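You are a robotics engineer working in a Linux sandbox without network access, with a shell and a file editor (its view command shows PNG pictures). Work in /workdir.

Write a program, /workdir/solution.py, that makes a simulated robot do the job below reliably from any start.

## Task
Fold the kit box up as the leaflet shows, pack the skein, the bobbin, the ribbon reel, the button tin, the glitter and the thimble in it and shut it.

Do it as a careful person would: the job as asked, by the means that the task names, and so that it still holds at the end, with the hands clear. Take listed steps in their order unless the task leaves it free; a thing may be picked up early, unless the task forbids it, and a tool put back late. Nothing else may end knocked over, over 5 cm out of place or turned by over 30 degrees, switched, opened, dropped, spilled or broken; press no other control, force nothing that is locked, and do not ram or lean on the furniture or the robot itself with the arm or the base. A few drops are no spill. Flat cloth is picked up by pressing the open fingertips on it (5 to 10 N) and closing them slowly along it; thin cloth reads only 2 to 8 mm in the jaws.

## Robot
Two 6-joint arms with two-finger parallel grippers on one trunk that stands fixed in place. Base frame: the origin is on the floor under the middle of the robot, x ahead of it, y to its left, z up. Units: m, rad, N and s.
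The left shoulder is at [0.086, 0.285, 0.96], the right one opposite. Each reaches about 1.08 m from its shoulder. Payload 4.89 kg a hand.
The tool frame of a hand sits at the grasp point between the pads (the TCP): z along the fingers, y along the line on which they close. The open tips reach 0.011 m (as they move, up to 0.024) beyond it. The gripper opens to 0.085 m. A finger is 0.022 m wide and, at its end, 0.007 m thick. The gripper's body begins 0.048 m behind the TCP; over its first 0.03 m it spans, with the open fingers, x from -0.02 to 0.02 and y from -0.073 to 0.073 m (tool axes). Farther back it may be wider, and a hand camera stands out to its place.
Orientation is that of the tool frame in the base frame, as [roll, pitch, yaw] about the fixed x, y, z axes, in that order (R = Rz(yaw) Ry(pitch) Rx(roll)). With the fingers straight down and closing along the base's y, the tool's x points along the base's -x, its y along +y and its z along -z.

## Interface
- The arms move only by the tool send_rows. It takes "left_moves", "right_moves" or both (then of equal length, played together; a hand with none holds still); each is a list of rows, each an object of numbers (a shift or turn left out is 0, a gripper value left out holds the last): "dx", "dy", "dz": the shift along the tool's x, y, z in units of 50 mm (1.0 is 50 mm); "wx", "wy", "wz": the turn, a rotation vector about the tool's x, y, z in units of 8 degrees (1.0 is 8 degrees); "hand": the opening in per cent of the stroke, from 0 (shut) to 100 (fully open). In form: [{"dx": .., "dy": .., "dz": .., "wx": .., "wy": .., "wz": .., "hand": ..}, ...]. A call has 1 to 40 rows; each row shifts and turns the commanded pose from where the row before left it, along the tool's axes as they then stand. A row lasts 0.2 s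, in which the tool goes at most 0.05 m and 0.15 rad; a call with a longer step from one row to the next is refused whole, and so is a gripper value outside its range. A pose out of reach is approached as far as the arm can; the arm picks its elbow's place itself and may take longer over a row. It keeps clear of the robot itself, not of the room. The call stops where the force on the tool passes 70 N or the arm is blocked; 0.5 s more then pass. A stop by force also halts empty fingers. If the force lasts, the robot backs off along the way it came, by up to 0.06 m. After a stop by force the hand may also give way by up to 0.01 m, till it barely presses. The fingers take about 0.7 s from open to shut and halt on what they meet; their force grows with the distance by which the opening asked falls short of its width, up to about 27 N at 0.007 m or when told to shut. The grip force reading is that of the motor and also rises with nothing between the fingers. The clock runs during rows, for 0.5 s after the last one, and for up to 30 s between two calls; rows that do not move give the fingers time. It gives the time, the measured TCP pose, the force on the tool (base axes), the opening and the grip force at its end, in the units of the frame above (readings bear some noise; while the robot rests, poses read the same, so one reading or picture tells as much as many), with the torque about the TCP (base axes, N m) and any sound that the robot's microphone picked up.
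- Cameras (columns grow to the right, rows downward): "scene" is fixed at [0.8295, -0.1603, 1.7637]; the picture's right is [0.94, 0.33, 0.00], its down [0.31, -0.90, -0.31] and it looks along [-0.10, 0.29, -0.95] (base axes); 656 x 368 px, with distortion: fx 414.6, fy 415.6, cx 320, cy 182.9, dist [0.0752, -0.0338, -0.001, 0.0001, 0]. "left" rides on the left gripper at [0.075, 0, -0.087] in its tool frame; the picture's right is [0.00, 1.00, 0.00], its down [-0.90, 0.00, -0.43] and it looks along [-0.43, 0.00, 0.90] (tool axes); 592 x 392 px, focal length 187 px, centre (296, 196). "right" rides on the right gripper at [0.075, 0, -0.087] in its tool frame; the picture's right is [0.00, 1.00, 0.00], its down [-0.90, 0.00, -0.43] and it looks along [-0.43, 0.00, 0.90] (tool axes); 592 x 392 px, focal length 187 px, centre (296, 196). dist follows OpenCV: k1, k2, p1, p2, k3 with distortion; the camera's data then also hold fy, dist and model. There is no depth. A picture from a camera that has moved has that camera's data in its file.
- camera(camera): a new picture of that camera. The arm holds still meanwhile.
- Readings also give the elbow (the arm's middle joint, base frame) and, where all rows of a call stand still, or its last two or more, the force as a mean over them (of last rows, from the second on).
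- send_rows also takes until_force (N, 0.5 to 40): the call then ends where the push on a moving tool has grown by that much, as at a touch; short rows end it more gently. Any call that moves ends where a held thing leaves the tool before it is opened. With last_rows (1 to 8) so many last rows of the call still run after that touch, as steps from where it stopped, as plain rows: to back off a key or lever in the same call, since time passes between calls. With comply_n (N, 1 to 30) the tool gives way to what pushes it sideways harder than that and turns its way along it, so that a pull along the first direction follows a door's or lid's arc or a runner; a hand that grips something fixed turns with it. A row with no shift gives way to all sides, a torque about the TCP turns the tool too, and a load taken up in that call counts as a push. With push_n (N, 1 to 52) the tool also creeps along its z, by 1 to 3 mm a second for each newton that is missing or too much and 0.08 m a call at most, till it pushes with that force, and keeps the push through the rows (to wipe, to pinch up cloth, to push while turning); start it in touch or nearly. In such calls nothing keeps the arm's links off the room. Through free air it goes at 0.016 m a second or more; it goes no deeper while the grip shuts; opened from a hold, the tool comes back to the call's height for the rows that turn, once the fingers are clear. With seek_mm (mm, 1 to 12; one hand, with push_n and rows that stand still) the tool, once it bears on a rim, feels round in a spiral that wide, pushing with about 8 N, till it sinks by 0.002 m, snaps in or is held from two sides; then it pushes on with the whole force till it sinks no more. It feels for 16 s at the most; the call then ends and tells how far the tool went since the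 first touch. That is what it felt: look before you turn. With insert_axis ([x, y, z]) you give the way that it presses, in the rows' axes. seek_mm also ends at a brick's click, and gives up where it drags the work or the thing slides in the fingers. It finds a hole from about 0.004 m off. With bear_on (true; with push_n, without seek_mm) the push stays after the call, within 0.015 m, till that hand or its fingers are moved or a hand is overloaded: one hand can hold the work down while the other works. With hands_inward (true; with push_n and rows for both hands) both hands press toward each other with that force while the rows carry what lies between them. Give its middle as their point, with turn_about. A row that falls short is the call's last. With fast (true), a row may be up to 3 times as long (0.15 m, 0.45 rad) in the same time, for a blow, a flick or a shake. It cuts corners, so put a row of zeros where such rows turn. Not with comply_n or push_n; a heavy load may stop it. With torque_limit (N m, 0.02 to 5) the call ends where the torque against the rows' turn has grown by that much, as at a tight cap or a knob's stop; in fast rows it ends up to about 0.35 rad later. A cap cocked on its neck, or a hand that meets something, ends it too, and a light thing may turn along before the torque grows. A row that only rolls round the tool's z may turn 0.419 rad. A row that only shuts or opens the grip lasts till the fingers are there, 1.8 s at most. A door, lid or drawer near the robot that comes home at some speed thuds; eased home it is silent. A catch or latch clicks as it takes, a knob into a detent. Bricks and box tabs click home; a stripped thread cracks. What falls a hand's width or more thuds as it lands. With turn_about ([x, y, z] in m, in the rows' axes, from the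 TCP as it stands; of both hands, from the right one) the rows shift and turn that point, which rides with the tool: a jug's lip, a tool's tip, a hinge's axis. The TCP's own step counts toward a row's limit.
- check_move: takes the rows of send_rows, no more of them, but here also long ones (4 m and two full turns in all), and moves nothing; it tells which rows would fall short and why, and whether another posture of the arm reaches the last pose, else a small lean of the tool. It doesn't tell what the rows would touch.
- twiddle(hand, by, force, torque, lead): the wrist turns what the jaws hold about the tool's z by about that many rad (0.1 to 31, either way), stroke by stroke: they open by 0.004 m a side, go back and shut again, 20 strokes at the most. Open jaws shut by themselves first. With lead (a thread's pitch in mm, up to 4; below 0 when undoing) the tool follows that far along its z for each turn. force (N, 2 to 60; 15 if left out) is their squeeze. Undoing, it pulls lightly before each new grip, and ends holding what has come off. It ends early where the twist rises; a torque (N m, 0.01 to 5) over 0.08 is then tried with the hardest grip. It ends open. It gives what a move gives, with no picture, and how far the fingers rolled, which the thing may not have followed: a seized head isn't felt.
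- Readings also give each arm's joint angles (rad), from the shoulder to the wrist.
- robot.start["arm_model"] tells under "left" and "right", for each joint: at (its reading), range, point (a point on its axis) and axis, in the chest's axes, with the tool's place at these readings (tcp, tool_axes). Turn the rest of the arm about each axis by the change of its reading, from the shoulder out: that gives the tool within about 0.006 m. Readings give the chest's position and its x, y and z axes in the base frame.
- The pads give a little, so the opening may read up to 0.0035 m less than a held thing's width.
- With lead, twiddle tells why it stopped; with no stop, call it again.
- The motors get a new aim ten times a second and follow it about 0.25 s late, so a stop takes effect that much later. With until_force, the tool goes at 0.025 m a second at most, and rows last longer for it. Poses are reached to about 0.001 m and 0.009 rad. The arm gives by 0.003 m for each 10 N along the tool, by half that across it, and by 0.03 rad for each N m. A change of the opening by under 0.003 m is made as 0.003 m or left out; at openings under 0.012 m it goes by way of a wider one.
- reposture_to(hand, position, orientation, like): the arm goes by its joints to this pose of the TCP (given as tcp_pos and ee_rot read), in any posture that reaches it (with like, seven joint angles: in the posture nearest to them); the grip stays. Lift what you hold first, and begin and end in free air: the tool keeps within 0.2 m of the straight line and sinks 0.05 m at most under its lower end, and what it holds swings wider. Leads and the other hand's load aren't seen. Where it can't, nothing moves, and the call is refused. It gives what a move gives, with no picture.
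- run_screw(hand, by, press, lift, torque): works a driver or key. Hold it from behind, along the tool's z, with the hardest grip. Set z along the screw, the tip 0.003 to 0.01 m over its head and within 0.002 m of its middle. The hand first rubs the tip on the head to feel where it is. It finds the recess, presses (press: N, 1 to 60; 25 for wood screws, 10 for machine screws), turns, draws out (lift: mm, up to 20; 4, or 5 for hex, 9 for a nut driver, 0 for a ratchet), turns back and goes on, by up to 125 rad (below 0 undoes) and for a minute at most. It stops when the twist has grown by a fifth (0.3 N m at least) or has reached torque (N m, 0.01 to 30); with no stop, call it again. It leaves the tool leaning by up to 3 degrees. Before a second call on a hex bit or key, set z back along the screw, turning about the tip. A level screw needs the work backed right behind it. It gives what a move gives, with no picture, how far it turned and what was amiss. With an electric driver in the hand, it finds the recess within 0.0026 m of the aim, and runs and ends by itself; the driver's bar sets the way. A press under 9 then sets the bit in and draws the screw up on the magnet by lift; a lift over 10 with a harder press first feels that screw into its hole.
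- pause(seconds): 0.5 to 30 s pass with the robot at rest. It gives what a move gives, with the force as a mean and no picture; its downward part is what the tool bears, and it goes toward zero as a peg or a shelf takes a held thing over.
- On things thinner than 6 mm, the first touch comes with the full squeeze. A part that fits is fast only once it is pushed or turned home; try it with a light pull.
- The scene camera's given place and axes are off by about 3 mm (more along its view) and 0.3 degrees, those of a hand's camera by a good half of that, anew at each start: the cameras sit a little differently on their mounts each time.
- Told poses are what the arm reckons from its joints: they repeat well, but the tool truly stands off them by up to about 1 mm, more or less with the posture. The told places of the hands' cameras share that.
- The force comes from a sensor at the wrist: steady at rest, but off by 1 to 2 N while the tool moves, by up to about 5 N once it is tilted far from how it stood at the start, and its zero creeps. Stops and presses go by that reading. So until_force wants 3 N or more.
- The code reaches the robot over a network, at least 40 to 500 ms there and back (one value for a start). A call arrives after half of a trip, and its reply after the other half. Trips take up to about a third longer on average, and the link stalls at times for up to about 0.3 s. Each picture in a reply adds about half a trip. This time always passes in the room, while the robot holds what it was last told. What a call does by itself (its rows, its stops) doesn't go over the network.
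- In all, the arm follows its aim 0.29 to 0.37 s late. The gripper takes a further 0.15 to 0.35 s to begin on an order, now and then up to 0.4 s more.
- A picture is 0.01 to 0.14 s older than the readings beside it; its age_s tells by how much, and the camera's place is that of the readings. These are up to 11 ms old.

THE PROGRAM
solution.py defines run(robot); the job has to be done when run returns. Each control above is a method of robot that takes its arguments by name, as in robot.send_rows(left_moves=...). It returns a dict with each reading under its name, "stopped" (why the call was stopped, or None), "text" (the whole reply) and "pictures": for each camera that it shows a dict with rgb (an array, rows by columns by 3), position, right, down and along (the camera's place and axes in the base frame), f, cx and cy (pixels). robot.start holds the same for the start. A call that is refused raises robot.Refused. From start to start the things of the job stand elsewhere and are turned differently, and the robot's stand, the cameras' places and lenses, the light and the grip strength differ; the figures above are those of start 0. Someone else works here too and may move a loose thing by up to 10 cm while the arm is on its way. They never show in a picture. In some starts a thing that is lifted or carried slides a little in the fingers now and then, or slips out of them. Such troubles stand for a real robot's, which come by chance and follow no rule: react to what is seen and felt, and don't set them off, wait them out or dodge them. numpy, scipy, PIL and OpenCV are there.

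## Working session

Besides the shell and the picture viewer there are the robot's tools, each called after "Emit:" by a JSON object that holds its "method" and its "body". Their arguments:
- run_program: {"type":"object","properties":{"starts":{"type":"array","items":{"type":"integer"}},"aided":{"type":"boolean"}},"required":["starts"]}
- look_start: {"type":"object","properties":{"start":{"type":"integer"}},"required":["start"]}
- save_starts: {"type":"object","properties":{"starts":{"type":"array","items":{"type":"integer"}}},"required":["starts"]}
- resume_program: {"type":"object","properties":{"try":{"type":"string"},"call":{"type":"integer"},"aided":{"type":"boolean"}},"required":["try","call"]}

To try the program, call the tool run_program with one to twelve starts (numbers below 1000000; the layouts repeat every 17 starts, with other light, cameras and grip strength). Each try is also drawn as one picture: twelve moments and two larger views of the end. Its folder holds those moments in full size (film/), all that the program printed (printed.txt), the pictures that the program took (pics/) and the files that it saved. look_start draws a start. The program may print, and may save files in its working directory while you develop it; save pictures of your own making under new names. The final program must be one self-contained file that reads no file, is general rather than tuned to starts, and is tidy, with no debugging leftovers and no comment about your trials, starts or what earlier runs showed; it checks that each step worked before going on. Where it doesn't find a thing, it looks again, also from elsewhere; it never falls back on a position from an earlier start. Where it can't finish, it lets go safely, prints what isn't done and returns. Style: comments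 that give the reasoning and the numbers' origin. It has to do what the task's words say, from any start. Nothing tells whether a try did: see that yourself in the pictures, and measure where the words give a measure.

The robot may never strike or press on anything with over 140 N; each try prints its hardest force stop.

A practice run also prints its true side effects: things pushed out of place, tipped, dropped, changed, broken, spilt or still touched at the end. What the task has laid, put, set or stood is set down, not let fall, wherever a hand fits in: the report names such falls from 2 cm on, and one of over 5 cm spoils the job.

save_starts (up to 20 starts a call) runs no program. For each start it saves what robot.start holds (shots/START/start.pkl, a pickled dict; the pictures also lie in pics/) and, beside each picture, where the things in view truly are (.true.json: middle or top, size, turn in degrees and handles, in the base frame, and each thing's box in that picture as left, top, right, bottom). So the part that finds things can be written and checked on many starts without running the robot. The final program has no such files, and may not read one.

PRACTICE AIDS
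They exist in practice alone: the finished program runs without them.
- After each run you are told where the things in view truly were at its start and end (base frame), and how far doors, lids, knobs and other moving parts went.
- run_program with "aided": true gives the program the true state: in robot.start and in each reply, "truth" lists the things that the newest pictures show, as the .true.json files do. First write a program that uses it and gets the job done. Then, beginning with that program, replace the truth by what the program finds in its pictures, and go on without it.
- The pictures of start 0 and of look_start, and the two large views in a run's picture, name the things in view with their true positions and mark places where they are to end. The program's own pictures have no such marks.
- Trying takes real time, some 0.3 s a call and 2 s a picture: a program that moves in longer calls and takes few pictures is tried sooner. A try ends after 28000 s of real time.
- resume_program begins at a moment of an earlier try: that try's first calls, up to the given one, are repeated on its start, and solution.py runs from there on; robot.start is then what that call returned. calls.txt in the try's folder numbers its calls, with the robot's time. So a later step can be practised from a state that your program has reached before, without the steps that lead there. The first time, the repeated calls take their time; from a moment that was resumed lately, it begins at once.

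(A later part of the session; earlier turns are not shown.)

```bash
cd /workdir; cat src/c_arm.py src/d_hands.py
```

```text
# ---------------------------------------------------------------------------------------------
# The arms: inverse kinematics, and a body of spheres to keep them off things
# ---------------------------------------------------------------------------------------------

# From the arm_model that the robot gives; the left arm is the right one's mirror image.
SHOULDER = vec(60, -420, 960)
UPPER_ARM, FOREARM, WRIST_LINK, WRIST_OFFSET, WRIST_TO_TCP = 425, 392, 100, 134, 242
JOINT_LOW = vec(-2.967, -1.658, 0.035, -1.152, -2.967, -3.054)
JOINT_HIGH = vec(2.967, 1.955, 2.862, 4.765, 2.967, 3.054)
# Kept free at the joint stops (rad); most at the elbow, which gets slow and soft near straight.
JOINT_SPARE = vec(0.1, 0.1, 0.15, 0.1, 0.1, 0.1)

STROKE = 85                 # the jaws' full opening
TIP = vec(0, 0, 24)         # the shut tips' end, in the tool frame
PAD_X, PAD_Y = 11, 7.5      # half the shut tips' width and thickness


def reach(opening):
    """How far the tips stand beyond the TCP: they swing on links 57.5 long."""
    return 24 - 57.2 + np.sqrt(57.5 ** 2 - (opening / 2 - 5.5) ** 2)


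class Posture:
    """The joint angles and link places of an arm, elbow up, for a row of tool poses."""

    def __init__(self, side, poses):
        self.poses = poses = np.reshape(poses, (-1, 4, 4))
        self.mirror = mirror = vec(1, -1 if side == LEFT else 1, 1)
        x, z = poses[:, :3, 0] * mirror, poses[:, :3, 2] * mirror
        centre = poses[:, :3, 3] * mirror - WRIST_TO_TCP * z - SHOULDER
        spread = np.maximum(norm(centre[:, :2]), WRIST_OFFSET)
        pan = np.arctan2(centre[:, 1], centre[:, 0]) - np.arcsin(WRIST_OFFSET / spread)
        ahead = np.column_stack([np.cos(pan), np.sin(pan), 0 * pan])
        self.across = np.column_stack([-ahead[:, 1], ahead[:, 0], 0 * pan])
        link = np.cross(z, self.across)
        sine = np.maximum(norm(link), 1e-6)
        self.link = link = link / sine[:, None]
        self.wrist = centre - WRIST_LINK * link - WRIST_OFFSET * self.across
        far, high = dot(self.wrist, ahead), self.wrist[:, 2]
        cosine = (far ** 2 + high ** 2 - UPPER_ARM ** 2 - FOREARM ** 2) / (2 * UPPER_ARM * FOREARM)
        bend = np.arccos(np.clip(cosine, -1, 1))
        lift = np.arctan2(far, high) - np.arctan2(FOREARM * np.sin(bend),
                                                  UPPER_ARM + FOREARM * np.cos(bend))
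        self.elbow = UPPER_ARM * (ahead * np.sin(lift)[:, None] + UP * np.cos(lift)[:, None])
        self.joints = np.column_stack([
            pan, lift, bend, lift + bend + np.arctan2(link[:, 2], dot(link, ahead)),
            np.arctan2(sine, dot(z, self.across)),
            np.arctan2(dot(np.cross(x, link), z), -dot(link, x))])
        room = np.minimum(self.joints - JOINT_LOW, JOINT_HIGH - self.joints)
        self.spare = (room / JOINT_SPARE).min(1)    # 1 or more where all joints have their spare

    def smooth(self):
        """False where the last joint would have to pass its stop from one pose to the next."""
        return np.abs(np.diff(self.joints[:, 5])).max(initial=0) < math.pi

    def rolled_to(self, roll):
        """The same poses, turned about the fingers till the last joint reads `roll`."""
        by = (roll - self.joints[:, 5]) * self.mirror[1]
        poses = self.poses.copy()
        poses[:, :3, :3] = poses[:, :3, :3] @ Rotation.from_rotvec(by[:, None] * UP).as_matrix()
        return poses

    def spheres(self, opening):
        """Centres (pose, sphere, 3) of the spheres of the hand and then of the links."""
        hand = hand_spheres(np.broadcast_to(opening, len(self.poses)))
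        hand = hand @ self.poses[:, :3, :3].transpose(0, 2, 1) + self.poses[:, None, :3, 3]
        parts = np.stack([self.elbow, self.wrist, self.across, self.link], axis=1)
        links = (LINK_SPHERES[:, :4] @ parts + SHOULDER) * self.mirror
        return np.concatenate([hand, links], axis=1)


def finger_spheres():
    """Spheres of both fingers, from the gripper's outline: x, y, z and radius when shut, and the
    share of the tips' motion that each one follows."""
    rows = [(5.5, 3, 18, 6.5, 1), (5.5, 3, 7, 6.5, 1), (5.5, 3.5, -6, 7.5, 1),   # pad
            (4, 12, -23, 12, 1),                                                 # its carrier
            (6, 31, -38, 13, 0.75), (6, 48, -56, 14, 0.35), (0, 46, -74, 18, 0.2),  # outer link
            (10, 12, -40, 11, 0.5)]                                              # inner link
    return np.array([(x * i, y * j, z, r, share) for x, y, z, r, share in rows
                     for i in ((1, -1) if x else (1,)) for j in (1, -1)], float)


FINGER_SPHERES = finger_spheres()
# Palm, body and wrist along the tool's z, then the camera and its bracket.
BODY_SPHERES = np.array([(0, -20, -70, 24), (0, 20, -70, 24), (0, 0, -102, 42), (0, 0, -135, 42),
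                         (0, 0, -170, 43), (0, 0, -205, 43), (0, 0, -255, 45),
                         (50, 0, -112, 24), (80, -8, -102, 24), (80, 8, -102, 24)], float)
# Shares of (elbow, wrist, across, wrist link) that lead from the shoulder to each centre, and
# its radius: shoulder, upper arm, elbow, forearm, and the two wrist housings.
LINK_SPHERES = np.array(
    [(0, 0, 0, 0, 75), (0, 0, 150, 0, 68)]
    + [(s, 0, 138, 0, 55) for s in (0.2, 0.4, 0.6, 0.8)]
    + [(1, 0, across, 0, 64) for across in (20, 85, 150)]
    + [(1 - s, s, 7, 0, 45) for s in np.linspace(0.15, 0.88, 7)]
    + [(0, 1, across, 0, 45) for across in (-10, 40, 85)]
    + [(0, 1, 134, along, 45) for along in (-10, 45, 105)], float)
RADII = np.concatenate([FINGER_SPHERES[:, 3], BODY_SPHERES[:, 3], LINK_SPHERES[:, 4]])
PADS = 16                                           # the first so many spheres: pads and carriers
HAND = len(FINGER_SPHERES) + len(BODY_SPHERES)      # the first so many: the whole hand


def hand_spheres(openings):
    """Centres of the hand's spheres in the tool frame, for each opening."""
    fingers = np.tile(FINGER_SPHERES[:, :3], (len(openings), 1, 1))
    follows = FINGER_SPHERES[:, 4]
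    fingers[..., 1] += np.sign(FINGER_SPHERES[:, 1]) * follows * openings[:, None] / 2
    fingers[..., 2] += follows * (reach(openings)[:, None] - TIP[2])
    return np.concatenate([fingers, np.tile(BODY_SPHERES[:, :3], (len(openings), 1, 1))], axis=1)


def sphere_gaps(a, a_radii, b, b_radii):
    """Gaps (pose, sphere of a, sphere of b) between two sets of spheres."""
    squares = dot(a, a)[..., None] + dot(b, b)[..., None, :] - 2 * a @ np.swapaxes(b, -1, -2)
    return np.sqrt(np.maximum(squares, 0)) - a_radii[:, None] - b_radii


# ---------------------------------------------------------------------------------------------
# The room and the moves in it
# ---------------------------------------------------------------------------------------------

TABLE_SIZE = vec(900, 700)
LEAFLET_SIZE, LEAFLET_LEAN = vec(420, 297), 28      # an A3 board, leaning back on a strut
PLATE = Solid(frame(vec(0, 0, 750)), (150, 520, 50))  # what the arms stand on


class Room:
    """What is known to stand where."""

    def __init__(self):
        self.top = 740.0        # a usual table height; pictures and then a touch correct it
        self.table = None       # frame at its near right corner, x along its right edge
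        self.leaflet = None     # frame at the middle of its foot, x along the foot
        self.box = None
        self.things = {}

    def board(self):
        """The leaflet's face: x along its foot and y up its slope."""
        return self.leaflet @ frame(vec(0, 0, 0), turn((1, 0, 0), 90 - LEAFLET_LEAN))

    def fixed_solids(self):
        solids = [PLATE]
        if self.table is not None:
            # The table stands in a corner, with walls behind its far and its left edge.
            length, width = TABLE_SIZE
            solids += [Solid(self.table @ frame(vec(length + 520, 0, 0)), (500, 2000, 2000)),
                       Solid(self.table @ frame(vec(0, width + 520, 0)), (2000, 500, 2000))]
        if self.leaflet is None:
            # Till the leaflet is found, it might stand anywhere.
            return solids + [Solid(frame(vec(1200, 0, self.top)), (950, 2000, 270))]
        # Grown by 6, as its place is known less well than that of the box.
        width, height = LEAFLET_SIZE / 2
        return solids + [
            Solid(self.board() @ frame(vec(0, height, -3)), (width + 6, height + 6, 8)),
            Solid(self.leaflet @ frame(vec(0, 160, 125)), (width + 6, 45, 130))]

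    def gap(self, spheres, touch=None, shapes=None):
        """The least gap between an arm and the room, for each pose.

        `touch` names what the hand is at work on.  It is bound to be near that, so such gaps count
        fourfold, and the pads may meet the table (and the card, if that is what they work on).
        `shapes` are the states of the box to keep clear of, if not the present one.
        """
        def gaps(solids, part=slice(None)):
            distances = [solid.distance(spheres[:, part]) - RADII[part] for solid in solids]
            return np.min(distances, axis=(0, 2)) if distances else np.inf

        boxes = [self.box] if shapes is None else shapes
        panels = [solid for box in boxes if box for solid in box.solids()]
        table = (spheres[..., 2] - self.top - RADII)[:, PADS if touch else 0:].min(1)
        near = np.minimum(table, gaps(panels, slice(PADS if touch == 'card' else 0, None)))
        things = gaps([thing.solid() for thing in self.things.values()], slice(HAND))
        return np.minimum(np.minimum(near * (4 if touch else 1), gaps(self.fixed_solids())),
                          things * (4 if touch == 'things' else 1))

    def clearance(self, points):
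        """The least distance from each row of points to what stands on the table."""
        solids = self.fixed_solids() + self.box.solids() + [t.solid() for t in self.things.values()]
        return np.min([solid.distance(points).min(-1) for solid in solids], axis=0)


def gap_between(one, other, hands=True):
    """The least gap between two arms; without `hands`, hand against hand is left out.  The links'
    housings are cylinders, whose rims stand some 15 out of the spheres."""
    gaps = sphere_gaps(one, RADII, other, RADII) - 15
    gaps[..., :HAND, :HAND] += 15 if hands else np.inf
    return gaps.min((-1, -2))


def own_gap(spheres):
    """The least gap between a hand and its own arm, from the shoulder to the forearm."""
    arm = slice(HAND, -6)
    return sphere_gaps(spheres[:, :HAND], RADII[:HAND], spheres[:, arm], RADII[arm]).min((1, 2))


class Hands:
    """Both hands in a rehearsal: moves are only checked, and the least gap is kept.

    A track is a list of poses, or of (pose, opening) where the jaws are to move as well.
    """

    live = False
    clicks = 0          # how many have been heard
    ROW_TURN = 8        # just under the 0.15 rad that a row may turn
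    CHECK_STEP = 15     # poses are checked this far apart; less than a finger is wide
    STIFFNESS = 2.8     # N for each mm that the tool is held back from its aim

    def __init__(self, room, pose, opening):
        self.room, self.pose, self.opening = room, dict(pose), dict(opening)
        self.least, self.spare, self.swept, self.first = np.inf, np.inf, [], {}

    def spheres(self, side):
        return Posture(side, self.pose[side]).spheres(self.opening[side])

    def steps(self, tracks, step):
        """Cut tracks into steps of equal number: {side: (poses, openings)}."""
        out = {side: ([self.pose[side]], [self.opening[side]]) for side in tracks}
        for ways in zip(*tracks.values()):
            ways = [way if isinstance(way, tuple) else (way, out[side][1][-1])
                    for side, way in zip(tracks, ways)]
            sizes = [apart(out[side][0][-1], pose) for side, (pose, _) in zip(tracks, ways)]
            count = max(math.ceil(max(far / step, angle / self.ROW_TURN, 1) - 1e-6)
                        for far, angle in sizes)
            for side, (pose, opening) in zip(tracks, ways):
                out[side][0].extend(between(out[side][0][-1], pose, count))
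                out[side][1].extend([opening] * count)
        return {side: (np.array(poses), np.array(openings, float))
                for side, (poses, openings) in out.items()}

    def move(self, tracks, step=30, touch=None, shapes=None, close=False, until_force=None):
        """Move along tracks by `step` a row.  `touch` and `shapes` are as in Room.gap; `close`
        marks work where the hands are nearer to each other than their spheres can tell.  Returns
        whether the move was ended by meeting `until_force`."""
        bodies = {}
        for side, (poses, openings) in self.steps(tracks, self.CHECK_STEP).items():
            posture = Posture(side, poses)
            self.spare = min(self.spare, posture.spare.min())
            if self.spare < 1 or not posture.smooth():
                raise NoWay(f'out of the {side} arm\'s reach')
            bodies[side] = spheres = posture.spheres(openings)
            self.least = min(self.least, self.room.gap(spheres, touch, shapes).min(),
                             own_gap(spheres).min())
            self.pose[side], self.opening[side] = poses[-1], openings[-1]
            self.swept.append(spheres)
        if len(self.pose) == 2:
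            left, right = (bodies[s] if s in bodies else self.spheres(s) for s in (LEFT, RIGHT))
            self.least = min(self.least, gap_between(left, right, not close).min())
        if self.least < 0:
            raise NoWay('something is in the way')
        return False

    def go(self, side, *track, **how):
        return self.move({side: track}, **how)

    def nudge(self, side, shift, **how):
        return self.go(side, shifted(self.pose[side], shift), **how)

    def grip(self, side, opening, touch='card', **how):
        self.go(side, (self.pose[side], opening), touch=touch, **how)

    def travel(self, goals, **how):
        """Bring hands through free air to {side: (pose, opening)}."""
        for side, (pose, opening) in goals.items():
            self.pose[side], self.opening[side] = pose, opening
            self.first.setdefault(side, (pose, opening))
        self.move({side: [goal] for side, goal in goals.items()}, **how)

    def width(self, side):
        """What the jaws read; in a rehearsal, what was asked."""
        return self.opening[side]

    def force(self, side):
        """The force on a hand; none in a rehearsal."""
        return np.zeros(3)

    def wait(self, seconds):
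        """Stand still; nothing to rehearse."""

    def press(self, side, direction, force, within):
        """Go on or back along `direction` till the hand pushes with `force`; nothing to rehearse."""

    def expect_hold(self, side, least, most):
        """Check that the jaws hold something of a width in this range; nothing to rehearse."""

    def route(self, side, goal, opening):
        """Poses that lead through free air to `goal`, or None.

        Place, lean and the last joint's angle are blended, so the hand turns the way round that
        does not meet that joint's stop.  Tried in turn: straight there; up, over and down; and
        the same by way of a chance point.
        """
        ends = Posture(side, [self.pose[side], goal])
        first, last = ends.poses[:, :3, 3]
        widest, other = max(opening, self.opening[side]), self.spheres(OTHER[side])
        twist = math.degrees(abs(ends.joints[1, 5] - ends.joints[0, 5]))
        twist += math.degrees(math.acos(min(1, ends.poses[0, :3, 2] @ goal[:3, 2])))

        def gaps(posture):
            spheres = posture.spheres(widest)
            return np.min([self.room.gap(spheres), gap_between(spheres, other), own_gap(spheres)], 0)

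        def through(knots):
            # The hand turns on the middle legs only, and the way is cut finely enough to check.
            run = np.cumsum([0, *norm(np.diff(knots[1:-1], axis=0)) + 1e-3])
            turned = np.concatenate([[0], run / run[-1], [1]])
            cost = np.maximum(norm(np.diff(knots, axis=0)) / 20, np.diff(turned) * twist / 5)
            cost = np.cumsum([0, *cost + 1e-3])
            at = span(0, cost[-1], 1)
            share = np.interp(at, cost, turned)[:, None]
            z = (1 - share) * ends.poses[0, :3, 2] + share * goal[:3, 2]
            z /= norm(z)[:, None]
            y = np.cross(z, (1, 0, 0))
            y /= norm(y)[:, None]
            poses = np.tile(np.eye(4), (len(at), 1, 1))
            poses[:, :3, :3] = np.stack([np.cross(y, z), y, z], axis=-1)
            poses[:, :3, 3] = np.column_stack([np.interp(at, cost, k) for k in knots.T])
            return Posture(side, poses).rolled_to(np.interp(share[:, 0], (0, 1), ends.joints[:, 5]))

        chance, at_ends, best = np.random.default_rng(0), gaps(ends), (-6, None)
        for attempt in range(250 if at_ends[1] > -3 else 0):
            rise = (0, 0, 60, 130, 220)[attempt] if attempt < 5 else chance.uniform(0, 300)
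            height = max(first[2], last[2]) + rise
            knots = [first, vec(*first[:2], height), vec(*last[:2], height), last]
            if attempt == 0:
                knots = [first, first, last, last]
            elif attempt >= 5:
                knots[1][2], knots[2][2] = chance.uniform((first[2], last[2]), height + 1)
                knots.insert(2, (knots[1] + knots[2]) / 2 + chance.normal(0, (170, 170, 50)))
            posture = Posture(side, through(np.array(knots)))
            if posture.spare.min() < min(1, ends.spare.min()) - 0.2:
                continue
            # 25 free on the way; near an end that has less, the gap only has to grow.
            places = posture.poses[:, :3, 3]
            need = np.minimum(at_ends[0] + norm(places - first) / 6,
                              at_ends[1] + norm(places - last) / 6).clip(max=25)
            short = (gaps(posture) - need).min()
            if short > best[0]:
                best = short, posture.poses
            if short > -2 or attempt > 60 and best[1] is not None:
                break
        return best[1]


class RealHands(Hands):
    """Both hands of the robot."""

    live = True

    def __init__(self, robot, room):
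        self.robot, self.reply = robot, robot.start
        super().__init__(room, {side: self.measured(side) for side in OTHER},
                         {side: self.width(side) for side in OTHER})
        self.zero = {side: vec(*self.reply[f'{side}_ft_force']) for side in OTHER}

    def measured(self, side):
        axes = Rotation.from_euler('xyz', self.reply[f'{side}_ee_rot']).as_matrix()
        return frame(1000 * vec(*self.reply[f'{side}_tcp_pos']), axes)

    def width(self, side):
        return min(1000 * self.reply[f'{side}_width'], STROKE)

    def force(self, side):
        return vec(*self.reply[f'{side}_ft_force']) - self.zero[side]

    def call(self, control, **arguments):
        try:
            reply = getattr(self.robot, control)(**arguments)
        except self.robot.Refused as refusal:
            raise Trouble(f'the robot refused a call: {refusal}') from None
        self.clicks += sum(line.count('click') for line in reply['text'].splitlines()
                           if line.startswith('heard'))
        if control != 'camera':     # that one brings no readings
            self.reply = reply
        return reply

    def wait(self, seconds):
        self.call('pause', seconds=seconds)

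    def move(self, tracks, step=30, touch=None, shapes=None, close=False, until_force=None):
        steps, rows = self.steps(tracks, step), {}
        for side, (poses, openings) in steps.items():
            posture = Posture(side, poses)
            if posture.spare[1:].min() < min(0.2, posture.spare[0]) or not posture.smooth():
                raise NoWay(f'out of the {side} arm\'s reach')
            rows[side] = []
            for i in range(1, len(poses)):
                change = invert(poses[i - 1]) @ poses[i]
                twist = Rotation.from_matrix(change[:3, :3]).as_rotvec(degrees=True)
                row = dict(zip(('dx', 'dy', 'dz', 'wx', 'wy', 'wz'),
                               [*(change[:3, 3] / 50).tolist(), *(twist / 8).tolist()]))
                if openings[i] != openings[i - 1]:
                    row['hand'] = float(np.clip(100 * openings[i] / STROKE, 0, 100))
                rows[side].append(row)
        count, options = len(poses) - 1, {'until_force': until_force} if until_force else {}
        holding = [side for side in OTHER if self.opening[side] == 0 and self.width(side) > 1.5]
        for first in range(0, count, 40):
            last = min(first + 40, count)
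            self.call('send_rows', **{f'{side}_moves': rows[side][first:last] for side in rows},
                      **options)
            for side, (poses, openings) in steps.items():
                self.pose[side], self.opening[side] = poses[last], openings[last]
            stopped = self.reply['stopped']
            if not stopped:
                continue
            if until_force and 'as was asked' in stopped:
                # The robot then aims at the point of the way that the tool got to.
                for side, (poses, _) in steps.items():
                    fine = np.concatenate([between(a, b, 60) for a, b in zip(poses[:-1], poses[1:])])
                    here = self.measured(side)
                    self.pose[side] = min(fine, key=lambda pose: sum(apart(pose, here)))
                return True
            # After any other stop, it aims at where the hands are.
            for side in OTHER:
                self.pose[side] = self.measured(side)
                self.opening[side] = 0 if side in holding else self.width(side)
            if 'left the tool' not in stopped or set(holding) & set(steps):
                raise Trouble(stopped.split(';')[0])
            # It also takes open jaws that touch the card with both fingers for a hold.
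            row = first + int(re.search(r'row (\d+)', stopped)[1])
            return self.move({side: list(zip(*steps[side]))[row:] for side in steps}, step,
                             until_force=until_force)
        return False

    def press(self, side, direction, force, within):
        for _ in range(6):
            missing = force + self.force(side) @ direction
            if abs(missing) < 0.15 * force or within <= 0:
                break
            further = np.clip(missing / self.STIFFNESS, -6, min(within, 6))
            self.nudge(side, further * direction, step=4)
            within -= further
        if -self.force(side) @ direction < 0.4 * force:
            raise Trouble(f'the {side} hand met nothing where it was to push')

    def expect_hold(self, side, least, most):
        if not least <= self.width(side) <= most:
            raise Trouble(f'the {side} jaws read {self.width(side):.0f} mm, not {least} to {most}')

    def travel(self, goals, **how):
        goals = {side: (pose, opening) for side, (pose, opening) in goals.items()
                 if max(apart(self.pose[side], pose)) > 0.1 or opening != self.opening[side]}
        # One hand after the other; if each is in the other's way, both first go home.
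        for order in itertools.permutations(goals):
            trial, routes = Hands(self.room, self.pose, self.opening), {}
            for side in order:
                routes[side] = trial.route(side, *goals[side])
                if routes[side] is None:
                    break
                trial.pose[side], trial.opening[side] = goals[side]
            else:
                for side in order:
                    self.follow(side, routes[side], goals[side][1])
                return
        homes = {side: (self.home(side), self.opening[side]) for side in goals}
        if all(apart(self.pose[side], homes[side][0])[0] < 5 for side in goals):
            raise NoWay('no free way for the arms')
        self.travel(homes)
        self.travel(goals)

    def home(self, side):
        """High in front of the arm's own shoulder, above all that stands on the table."""
        y = SHOULDER[1] if side == RIGHT else -SHOULDER[1]
        return frame(vec(420, y, self.room.top + 360), tool(180))

    def follow(self, side, poses, opening):
        """Play a finely cut route in rows of nearly full length, and check where it ended."""
        cost = np.cumsum([0] + [max(far / 44, angle / (self.ROW_TURN - 0.7)) + 1e-6 for far, angle
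                                in map(apart, poses[:-1], poses[1:])])
        track = []
        for at in span(0, cost[-1], 1)[1:-1]:
            i = np.searchsorted(cost, at) - 1
            fine = between(poses[i], poses[i + 1], 20)
            track.append(fine[min(19, int(20 * (at - cost[i]) / (cost[i + 1] - cost[i])))])
        # The last row stands still, so that the arm has settled for a picture.
        self.go(side, *[(pose, opening) for pose in track + [poses[-1]] * 2], step=49)
        for patience in (True, False):
            far, angle = apart(self.measured(side), self.pose[side])
            if far < 2.5 and angle < 1.2:       # twice what the arm is said to be good to
                break
            if patience:
                self.wait(0.7)
            else:
                # Rows are steps from the robot's own aim, and a stop has moved that.
                self.pose[side] = self.measured(side)
                if far > 15 or angle > 6:
                    raise Trouble(f'the {side} arm did not get where it was sent')
                self.go(side, poses[-1], poses[-1])
        self.zero[side] = vec(*self.reply[f'{side}_ft_force'])
```

```bash
cd /workdir; cat src/e_see.py src/f_room.py src/g_things.py
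```

```text
# ---------------------------------------------------------------------------------------------
# Pictures
# ---------------------------------------------------------------------------------------------

class Picture:
    """One picture, without lens distortion and colour cast, and what the arms hide of it."""

    def __init__(self, shot, camera, arms, mounts):
        self.camera, self.mounts = camera, mounts
        self.focal = vec(shot['f'], shot.get('fy', shot['f']))
        self.centre = vec(shot['cx'], shot['cy']) - 0.5     # pixels are counted at their middles
        axes = np.column_stack([shot['right'], shot['down'], shot['along']])
        self.told = frame(1000 * vec(*shot['position']), Rotation.from_matrix(axes).as_matrix())
        rgb = np.asarray(shot['rgb'], np.float32)
        clear = np.ones(rgb.shape[:2], np.float32)
        if shot.get('dist') is not None:
            lens = np.array([[self.focal[0], 0, self.centre[0]], [0, self.focal[1], self.centre[1]],
                             [0, 0, 1]])
            rgb, clear = (cv2.undistort(image, lens, vec(*shot['dist'])) for image in (rgb, clear))
        self.clear = ((clear > 0.99) & ~self.hidden_by(arms, clear.shape)).astype(np.float32)
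        # Table, walls and leaflet are all nearly white, and fill most of the bright part.
        pixels = rgb[::4, ::4].reshape(-1, 3)
        pale = pixels[(pixels.min(1) > 0.6 * pixels.max(1)) & (pixels.max(1) < 250)]
        pale = pale[pale.sum(1) >= np.median(pale.sum(1))] if len(pale) > 50 else np.ones((1, 3))
        white = np.median(pale, axis=0)
        self.rgb = (rgb * white.mean() / white).astype(np.float32)
        # The card's red: above 0.4 in light and shade alike, and under 0.2 for all around it.
        red, green, _ = cv2.split(cv2.GaussianBlur(self.rgb, (0, 0), 0.6))
        self.excess = red - green
        self.redness = self.excess / (red + green + 20)

    @property
    def pose(self):
        """The camera's pose, corrected by what is known of how it sits on its mount."""
        mount = self.mounts[self.camera]
        return self.told @ frame(mount[:3], Rotation.from_rotvec(mount[3:], degrees=True).as_matrix())

    def hidden_by(self, arms, shape):
        columns, rows = np.meshgrid(np.arange(1.5, shape[1], 4), np.arange(1.5, shape[0], 4))
        rays = self.rays(np.stack([columns, rows], -1)).astype(np.float32)
        hidden = np.zeros(rows.shape, np.float32)
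        for spheres in arms:
            for centre, radius in zip(spheres[0] - self.pose[:3, 3], RADII):
                if norm(centre) > radius + 15:      # nearer ones are the camera's own housing
                    hidden[rays @ centre > math.sqrt(centre @ centre - radius ** 2)] = 1
        return cv2.resize(hidden, shape[::-1]) > 0.1

    def rays(self, pixels):
        flat = (pixels - self.centre) / self.focal
        rays = np.concatenate([flat, np.ones_like(flat[..., :1])], -1) @ self.pose[:3, :3].T
        return rays / norm(rays)[..., None]

    def project(self, points):
        """Pixels of points; those behind the camera land far outside the picture."""
        local = carry(invert(self.pose), points)
        pixels = local[..., :2] / np.maximum(local[..., 2:], 1) * self.focal + self.centre
        return np.where(local[..., 2:] > 1, pixels.clip(-9999, 9999), -9999)

    def on_level(self, pixels, height):
        """The points at a height that these pixels show."""
        rays, eye = self.rays(pixels), self.pose[:3, 3]
        return eye + rays * ((height - eye[2]) / np.minimum(rays[..., 2], -1e-3))[..., None]


def sample(image, pixels):
    """Values of an image at (rows, columns, 2) pixels; zero outside it."""
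    return cv2.remap(image, pixels.astype(np.float32), None, cv2.INTER_LINEAR)


def grid(pose, xs, ys):
    """Points (rows along y, columns along x) in the x-y plane of a pose."""
    x, y = np.meshgrid(xs, ys)
    return carry(pose, np.stack([x, y, 0 * x], -1))


# ---------------------------------------------------------------------------------------------
# Finding the box
# ---------------------------------------------------------------------------------------------

def edge_points(outline):
    """Points 4 apart on an outline, away from its corners, the outward normal at each, and whether
    the card is cut there rather than creased."""
    points, normals = [], []
    sense = np.sign(cv2.contourArea(outline.astype(np.float32), oriented=True))
    for a, b in zip(outline, np.roll(outline, -1, axis=0)):
        length = norm(b - a)
        if length > 12:
            along = (b - a) / length
            for distance in span(4, length - 4, 4):
                points.append(a + distance * along)
                normals.append(sense * vec(along[1], -along[0]))
    points, normals = np.array(points), np.array(normals)
    return points, normals, panel_at(points + normals) == 0


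def panel_map():
    """The flat blank at 2 pixels a mm, each panel filled with its number (from 1)."""
    image = np.zeros((600, 1100), np.uint8)
    for number, (_, _, _, outline) in enumerate(PANELS.values(), 1):
        corners = np.round(16 * (2 * (outline - MAP_CORNER) - 0.5)).astype(np.int32)
        cv2.fillPoly(image, [corners], number, shift=4)
    return image


def panel_at(points):
    cell = (2 * (points - MAP_CORNER)).clip(0, (1099, 599)).astype(int)
    return PANEL_MAP[cell[..., 1], cell[..., 0]]


MAP_CORNER = vec(-350, -150)
PANEL_MAP = panel_map()
EDGES = {name: edge_points(panel[3]) for name, panel in PANELS.items()}
POSE = ('x', 'y', 'z', 'yaw')


def lineage(name):
    return [name] + lineage(PANELS[name][0]) if name else []


def cast(frames, eye, rays):
    """What rays from `eye` meet of the box: the number of the panel whose face they meet (0 for
    none, -1 for a cut edge of the card), and how far away."""
    met, depth = np.zeros(len(rays), int), np.full(len(rays), np.inf)
    for number, pose in enumerate(frames.values(), 1):
        start, along = carry(invert(pose), eye), rays @ pose[:3, :3]
        heights = vec(CARD, CARD / 2, 0) if start[2] > CARD / 2 else vec(0, CARD / 2, CARD)
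        far = (heights[:, None] - start[2]) / np.where(along[:, 2] == 0, 1e-9, along[:, 2])
        inside = (panel_at(start[:2] + far[..., None] * along[:, :2]) == number) & (far > 0)
        far = np.where(inside, far, np.inf).min(0)
        nearer = far < depth
        met[nearer], depth[nearer] = np.where(inside[0], number, -1)[nearer], far[nearer]
    return met, depth


def visible_edges(box, picture, names):
    """The points on these panels' edges where a picture should step from red to not red:
    their panels, places, pixels and the outward normals in the picture."""
    frames, eye = box.panel_frames(), picture.pose[:3, 3]
    order, parts = list(PANELS), []
    for name in names:
        points, normals, _ = EDGES[name]
        face = CARD if carry(invert(frames[name]), eye)[2] > CARD / 2 else 0
        trio = np.stack([points, points + normals, points + normals[:, ::-1] * (1, -1)])
        parts.append((np.full(len(points), order.index(name) + 1),
                      carry(frames[name], np.insert(trio, 2, face, axis=2))))
    numbers, places = np.concatenate([p[0] for p in parts]), np.hstack([p[1] for p in parts])
    pixels, outward, along = picture.project(places)
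    normals = (along - pixels)[:, ::-1] * (1, -1)
    normals *= (np.sign(dot(normals, outward - pixels)) / np.maximum(norm(normals), 1e-9))[:, None]
    near = pixels[:, None] + vec(-3, 0, 3)[:, None] * normals[:, None]
    keep = sample(picture.clear, near).min(1) > 0.9
    cut = np.concatenate([EDGES[name][2] for name in names])[keep]
    numbers, places, pixels, normals = numbers[keep], places[0][keep], pixels[keep], normals[keep]
    probes = np.vstack([pixels + offset * normals for offset in (-3, -1, 0.7, 1.8)])
    met = cast(frames, eye, picture.rays(probes))[0].reshape(4, -1)
    # A cut edge is brown, but a crease is red all round and shows only against something else.
    keep = (met[0] == numbers) & (met[1] == numbers) & (met[2] <= 0) & (met[3] <= 0)
    keep &= cut | (met[3] == 0)
    return numbers[keep], places[keep], pixels[keep], normals[keep]


def red_steps(picture, pixels, normals, search):
    """How far along each normal the nearest step from red to not red lies; NaN if not within
    `search` pixels.  The step is placed by red minus green, which blur does not shift."""
    if not len(pixels):
        return np.zeros(0)
    offsets = np.arange(-search - 2.5, search + 2.6, 0.5)
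    lines = pixels[:, None] + offsets[:, None] * normals[:, None]
    excess, redness = sample(picture.excess, lines), sample(picture.redness, lines)
    fall = excess[:, 2:-6] + excess[:, 3:-5] - excess[:, 5:-3] - excess[:, 6:-2]
    before, peak, after = fall[:, :-2], fall[:, 1:-1], fall[:, 2:]
    inside = np.maximum(redness[:, :-10], redness[:, 1:-9])
    outside = np.minimum(redness[:, 7:-3], redness[:, 10:])
    found = ((peak >= before) & (peak > after) & (inside > 0.25) & (outside < 0.7 * inside)
             & (peak > 0.3 * excess[:, 1:-9]) & (sample(picture.clear, lines)[:, 10:] > 0.5))
    at = offsets[5:-5] + 0.25 * (after - before) / np.maximum(2 * peak - before - after, 1e-6)
    nearest = np.where(found, np.abs(at), np.inf).argmin(1)
    rows = np.arange(len(at))
    return np.where(found[rows, nearest], at[rows, nearest], np.nan)


def edge_tally(box, pictures, names):
    """How many edge points of these panels the pictures bear out, and how many they should."""
    misses = np.concatenate([red_steps(picture, *visible_edges(box, picture, names)[2:], 2)
                             for picture in pictures])
    return np.nansum(np.exp(-(misses / 1.5) ** 2)), len(misses)


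def fit_box(box, pictures, doubt, names=PANELS, searches=(8, 4, 2, 2), mounts=None):
    """Move and bend a copy of `box` till the edges of the named panels lie on those seen.

    `doubt` holds the standard error of each part of the pose and each angle that may change;
    `mounts`, that of a camera's six mount errors if they are to be found as well.  Returns the
    box and the standard errors that are left.
    """
    box, keys = copy.deepcopy(box), list(doubt)
    cameras = sorted({picture.camera for picture in pictures}) if mounts is not None else []
    prior = 1 / np.concatenate([list(doubt.values()), *[mounts] * len(cameras)]) ** 2
    total, radian = np.zeros(len(prior)), math.radians(1)
    for search in searches:
        frames, slopes, misses = box.panel_frames(), [], []
        for picture in pictures:
            numbers, places, pixels, normals = visible_edges(box, picture, names)
            miss = red_steps(picture, pixels, normals, search)
            # `pull` is the change of the miss for a shift of the point, first in the camera's axes.
            local = carry(invert(picture.pose), places)
            pull = normals * picture.focal / local[:, 2:]
            pull = np.column_stack([pull, -dot(pull, local[:, :2]) / local[:, 2]])
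            by_mount = -np.hstack([pull, radian * np.cross(local, pull)])
            pull = pull @ picture.pose[:3, :3].T
            slope = dict(zip(POSE, [*pull.T, radian * np.cross(places - box.origin, pull)[:, 2]]))
            for name in set(keys) & set(PANELS):
                _, crease, out, _ = PANELS[name]
                axis = frames[name][:3, :3] @ vec(out[1], -out[0], 0)
                moves = np.array([False] + [name in lineage(other) for other in PANELS])[numbers]
                lever = places - carry(frames[name], crease)
                slope[name] = moves * radian * (np.cross(lever, pull) @ axis)
            slopes.append(np.column_stack([slope[key] for key in keys] + [
                by_mount * (camera == picture.camera) for camera in cameras]))
            misses.append(miss)
        slopes, misses = np.vstack(slopes), np.concatenate(misses)
        slopes, misses = slopes[np.isfinite(misses)], misses[np.isfinite(misses)]
        # Least squares that lets go of wrong matches step by step.  Neighbouring points err
        # alike, so each one counts as if it were good to 1.5 pixels only.
        change = np.zeros(len(prior))
        for width in np.geomspace(search, 0.7, 8):
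            weights = (1 + ((misses - slopes @ change) / width) ** 2) ** -2 / 1.5 ** 2
            information = slopes.T * weights @ slopes + np.diag(prior)
            change = np.linalg.solve(information, slopes.T @ (weights * misses) - prior * total)
        total += change
        for key, amount in zip(keys, change):
            if key in PANELS:
                box.angle[key] += amount
            elif key == 'yaw':
                box.yaw += amount
            else:
                box.origin[POSE.index(key)] += amount
        for camera, amount in zip(cameras, change[len(keys):].reshape(-1, 6)):
            pictures[0].mounts[camera] += amount
    return box, dict(zip(keys, np.sqrt(np.diag(np.linalg.inv(information)))))


def red_map(pictures, points):
    """Seen from above: 1 where these points show red, -1 where they do not, 0 where unseen."""
    votes = seen = 0
    for picture in pictures:
        pixels = picture.project(points)
        clear = sample(picture.clear, pixels)
        votes = votes + clear * np.clip((sample(picture.redness, pixels) - 0.25) / 0.1, -1, 1)
        seen = seen + clear
    return (votes / np.maximum(seen, 1)).astype(np.float32)


def search_box(box, pictures, yaws, middle, far):
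    """The box where its outline from above best covers red and is ringed by not red, among these
    yaws and within `far` of `middle`."""
    cell, half = 4, 95      # the blank reaches 355 from the floor's middle, and the ring 20 more
    offsets = np.arange(-far // cell - half, far // cell + half + 1) * cell
    seen = red_map(pictures, grid(frame(vec(*middle[:2], box.origin[2])), offsets, offsets))
    best = (-np.inf, None)
    for yaw in yaws:
        trial = box.bent({})
        trial.origin, trial.yaw = vec(0, 0, 0), yaw
        shape = np.zeros((2 * half + 1,) * 2, np.float32)
        for corners in trial.corners().values():
            cv2.fillPoly(shape, [np.round(8 * (corners[:, :2] / cell + half)).astype(np.int32)], 1,
                         shift=3)
        scores = cv2.matchTemplate(seen, 2 * shape - cv2.dilate(shape, np.ones((11, 11))),
                                   cv2.TM_CCORR)
        _, score, _, (column, row) = cv2.minMaxLoc(scores)
        if score > best[0]:
            trial.origin = vec(*middle[:2] + offsets[[column + half, row + half]], box.origin[2])
            best = score, trial
    return best[1]


def swing_lid(box, pictures):
    """The box whose outline best covers the red in these pictures, with its lid swung anywhere
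    from open to shut.  A shut lid has hardly any edges of its own to be found by."""
    reds = [cv2.resize(picture.clear * np.clip((picture.redness - 0.25) / 0.1, -1, 1), None,
                       fx=0.5, fy=0.5, interpolation=cv2.INTER_AREA) for picture in pictures]

    def trial(x, y, yaw, wall, both):
        wall = np.clip(wall, 20, 92)
        lid = np.clip(both - wall, 0, min(100, 181 - wall))
        angles = {'back wall': wall, 'lid': lid, 'flap': np.interp(wall + lid, (155, 170), (70, 88))}
        return Box(box.origin + (x, y, 0), box.yaw + yaw).bent({**box.angle, **angles})

    def cover(values):
        total, panels = 0, trial(*values).corners().values()
        for picture, red in zip(pictures, reds):
            shape = np.zeros(red.shape, np.uint8)
            for corners in panels:
                cv2.fillPoly(shape, [np.round(4 * picture.project(corners) - 2).astype(np.int32)], 1,
                             shift=3)
            total += cv2.mean(red, shape)[0] * cv2.countNonZero(shape)
        return total

    def climb(values):
        ways = np.vstack([np.diag(way * vec(2, 2, 0.7, 2, 1)) for way in (1, -1)])
        for size in (8, 4, 2, 1):
            while cover(better := max(values + size * ways, key=cover)) > cover(values):
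                values = better
        return values

    # From shut, ajar, sprung back and wide open.
    starts = [vec(0, 0, 0, wall, both) for wall, both in ((88, 180), (85, 150), (50, 98), (32, 33))]
    return trial(*max(map(climb, starts), key=cover))


def locate(box, pictures, changed=()):
    """Fit a box that may have slid a little, and whose `changed` panels may stand at any angle.
    Returns it, and whether the pictures bear it out well enough to work by."""
    riders = {key: [] for key in (None, *changed)}
    for name in PANELS:
        riders[next((key for key in lineage(name) if key in changed), None)].append(name)
    pose = dict(x=10, y=10, yaw=4)
    box = fit_box(box, pictures, pose, riders[None], (10, 5, 3))[0]
    for name in changed:
        # The front wall's three creases are bent alike, and spring back alike.
        alike = riders[name] if name == 'front wall' else [name]

        def merit(trial):
            borne, expected = edge_tally(trial, pictures, riders[name])
            return borne - 0.3 * expected - abs(trial.angle[name] - box.angle[name]) / 100

        angles = span(-60 if 'ear' in name else 0, 93 if 'wall' in name else 135, 3)
        box = max((box.bent(dict.fromkeys(alike, angle)) for angle in angles), key=merit)
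    fast = LOCKED if box.angle['inner wall'] > 80 and 'front wall' not in changed else ()
    doubt = {name: 6 if name in changed else 2.5 for name in PANELS
             if name in changed or box.angle[name] and name not in fast}
    box, left = fit_box(box, pictures, {**pose, **doubt}, searches=(3, 2, 2))
    tallies = [edge_tally(box, pictures, names) for names in [PANELS, *map(riders.get, changed)]]
    sure = (all(borne > max(0.45 * expected, 5) for borne, expected in tallies)
            and max(left['x'], left['y'], 3 * left['yaw'], *(left[name] / 3 for name in changed)) < 1)
    return box, sure


# ---------------------------------------------------------------------------------------------
# Finding the table and the leaflet
# ---------------------------------------------------------------------------------------------

def best_place(score, middle, yaw, far, wide):
    """The level frame that scores best within `far` of `middle` and `wide` of `yaw`, on ever finer
    grids.  score(origins, axes, step) rates many origins for one turn."""
    step = 18
    while step > 1:
        offsets = span(-far, far, step)
        origins = grid(frame(middle), offsets, offsets).reshape(-1, 3)
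        best = -np.inf
        for angle in yaw + span(-wide, wide, step / 4):
            scores = score(origins, turn(UP, angle), step)
            if scores.max() > best:
                best, found = scores.max(), (origins[scores.argmax()], angle)
        (middle, yaw), far, wide, step = found, 2 * step, step / 2, step / 2
    return level(middle, yaw), best


def mean_seen(pictures, values):
    """For each row, the mean over its points of what the pictures that show them give.
    values(picture) returns them, and how clear the view of each is."""
    pairs = [values(picture) for picture in pictures]
    total = sum(value * clear for value, clear in pairs)
    return (total / np.maximum(sum(clear for _, clear in pairs), 1)).mean(1)


def find_table(pictures, box):
    """The table's near right corner, from the fall in brightness over its near and right edge.
    The blank lies roughly along the table with its lid toward the robot."""
    edge = np.array([(x, 0, 0, 0, 1, 0) for x in span(20, 700, 40)]
                    + [(0, y, 0, 1, 0, 0) for y in span(20, 660, 40)])
    # The brightest channel makes the red card as bright as the table.
    light = {picture: np.log(picture.rgb.max(2) + 15) for picture in pictures}

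    def score(origins, axes, step):
        def fall(picture):
            inner, outer = (picture.project(origins[:, None] + (edge[:, :3] + way * edge[:, 3:])
                                            @ axes.T) for way in vec(1, -1) * max(step, 4))
            value = sample(light[picture], inner) - sample(light[picture], outer)
            return value.clip(-0.6, 0.6), sample(picture.clear, inner) * sample(picture.clear, outer)
        return mean_seen(pictures, fall)

    return best_place(score, carry(box.frame, (-400, -200, 0)), box.yaw, 330, 45)[0]


# The middles of the leaflet's eleven drawings, and bare paper between and around them: x along the
# foot from its middle, y up the board.
DRAWINGS = [(-153, 219), (-53, 225), (49, 224), (148, 224), (-152, 140), (-51, 141), (50, 140),
            (152, 137), (-152, 51), (-25, 51), (128, 46)]
BARE_PAPER = [(-103, 200), (-2, 200), (99, 200), (-205, 180), (205, 180), (-100, 100), (0, 100),
              (100, 100), (-92, 20), (62, 50), (195, 50), (-205, 90), (0, 280), (-150, 275)]


def find_leaflet(pictures, box):
    """The leaflet's frame, from the pattern of its red drawings; None if that is not seen."""
    points = np.insert(np.array(DRAWINGS + BARE_PAPER, float), 2, 0, axis=1)
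    points = points @ turn((1, 0, 0), 90 - LEAFLET_LEAN).T
    sign = np.repeat([1, -1], [len(DRAWINGS), len(BARE_PAPER)])
    ink = {}
    for picture in pictures:
        # Blurred by about 14 on the board, a drawing is reddest at its middle.
        blur = 14 * picture.focal[0] / max(norm(picture.pose[:3, 3] - box.origin), 350)
        red = np.clip((picture.redness - 0.06) / 0.08, 0, 1) * picture.clear
        ink[picture] = (2 * cv2.GaussianBlur(red, (0, 0), blur)
                        / np.maximum(cv2.GaussianBlur(picture.clear, (0, 0), blur), 0.1) - 1)

    def score(origins, axes, step):
        def match(picture):
            pixels = picture.project(origins[:, None] + points @ axes.T)
            return sign * sample(ink[picture], pixels), sample(picture.clear, pixels)
        return mean_seen(pictures, match)

    leaflet, match = best_place(score, box.origin, 0, 560, 180)
    return leaflet if match > 0.55 else None


# ---------------------------------------------------------------------------------------------
# The six things
# ---------------------------------------------------------------------------------------------

# Length, width and height of each, in the order of packing; all but the skein are round.
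SIZES = {'skein': (81, 35, 32), 'bobbin': (28, 28, 27), 'ribbon reel': (46, 46, 19),
         'button tin': (42, 42, 21), 'glitter': (32, 32, 24), 'thimble': (20, 20, 22)}


class Thing:
    """One of the six things.  Its frame is level, under its middle, with x along its length."""

    def __init__(self, name, pose):
        self.name, self.frame = name, pose
        self.length, self.width, self.height = SIZES[name]

    def solid(self):
        return Solid(shifted(self.frame, UP * self.height / 2),
                     ((self.length - self.width) / 2, 0, self.height / 2), self.width / 2)

    def moved(self, pose):
        thing = copy.copy(self)
        thing.frame = pose
        return thing

    def outline(self, poses):
        """Points round its foot, for each of these poses."""
        ring = np.array([heading(angle) for angle in range(15, 360, 30)]) * self.width / 2
        along = span(-1, 1, 0.5) * (self.length - self.width) / 2
        points = np.unique((ring + along[:, None, None] * (1, 0, 0)).reshape(-1, 3), axis=0)
        return points @ poses[:, :3, :3].transpose(0, 2, 1) + poses[:, None, :3, 3]
```

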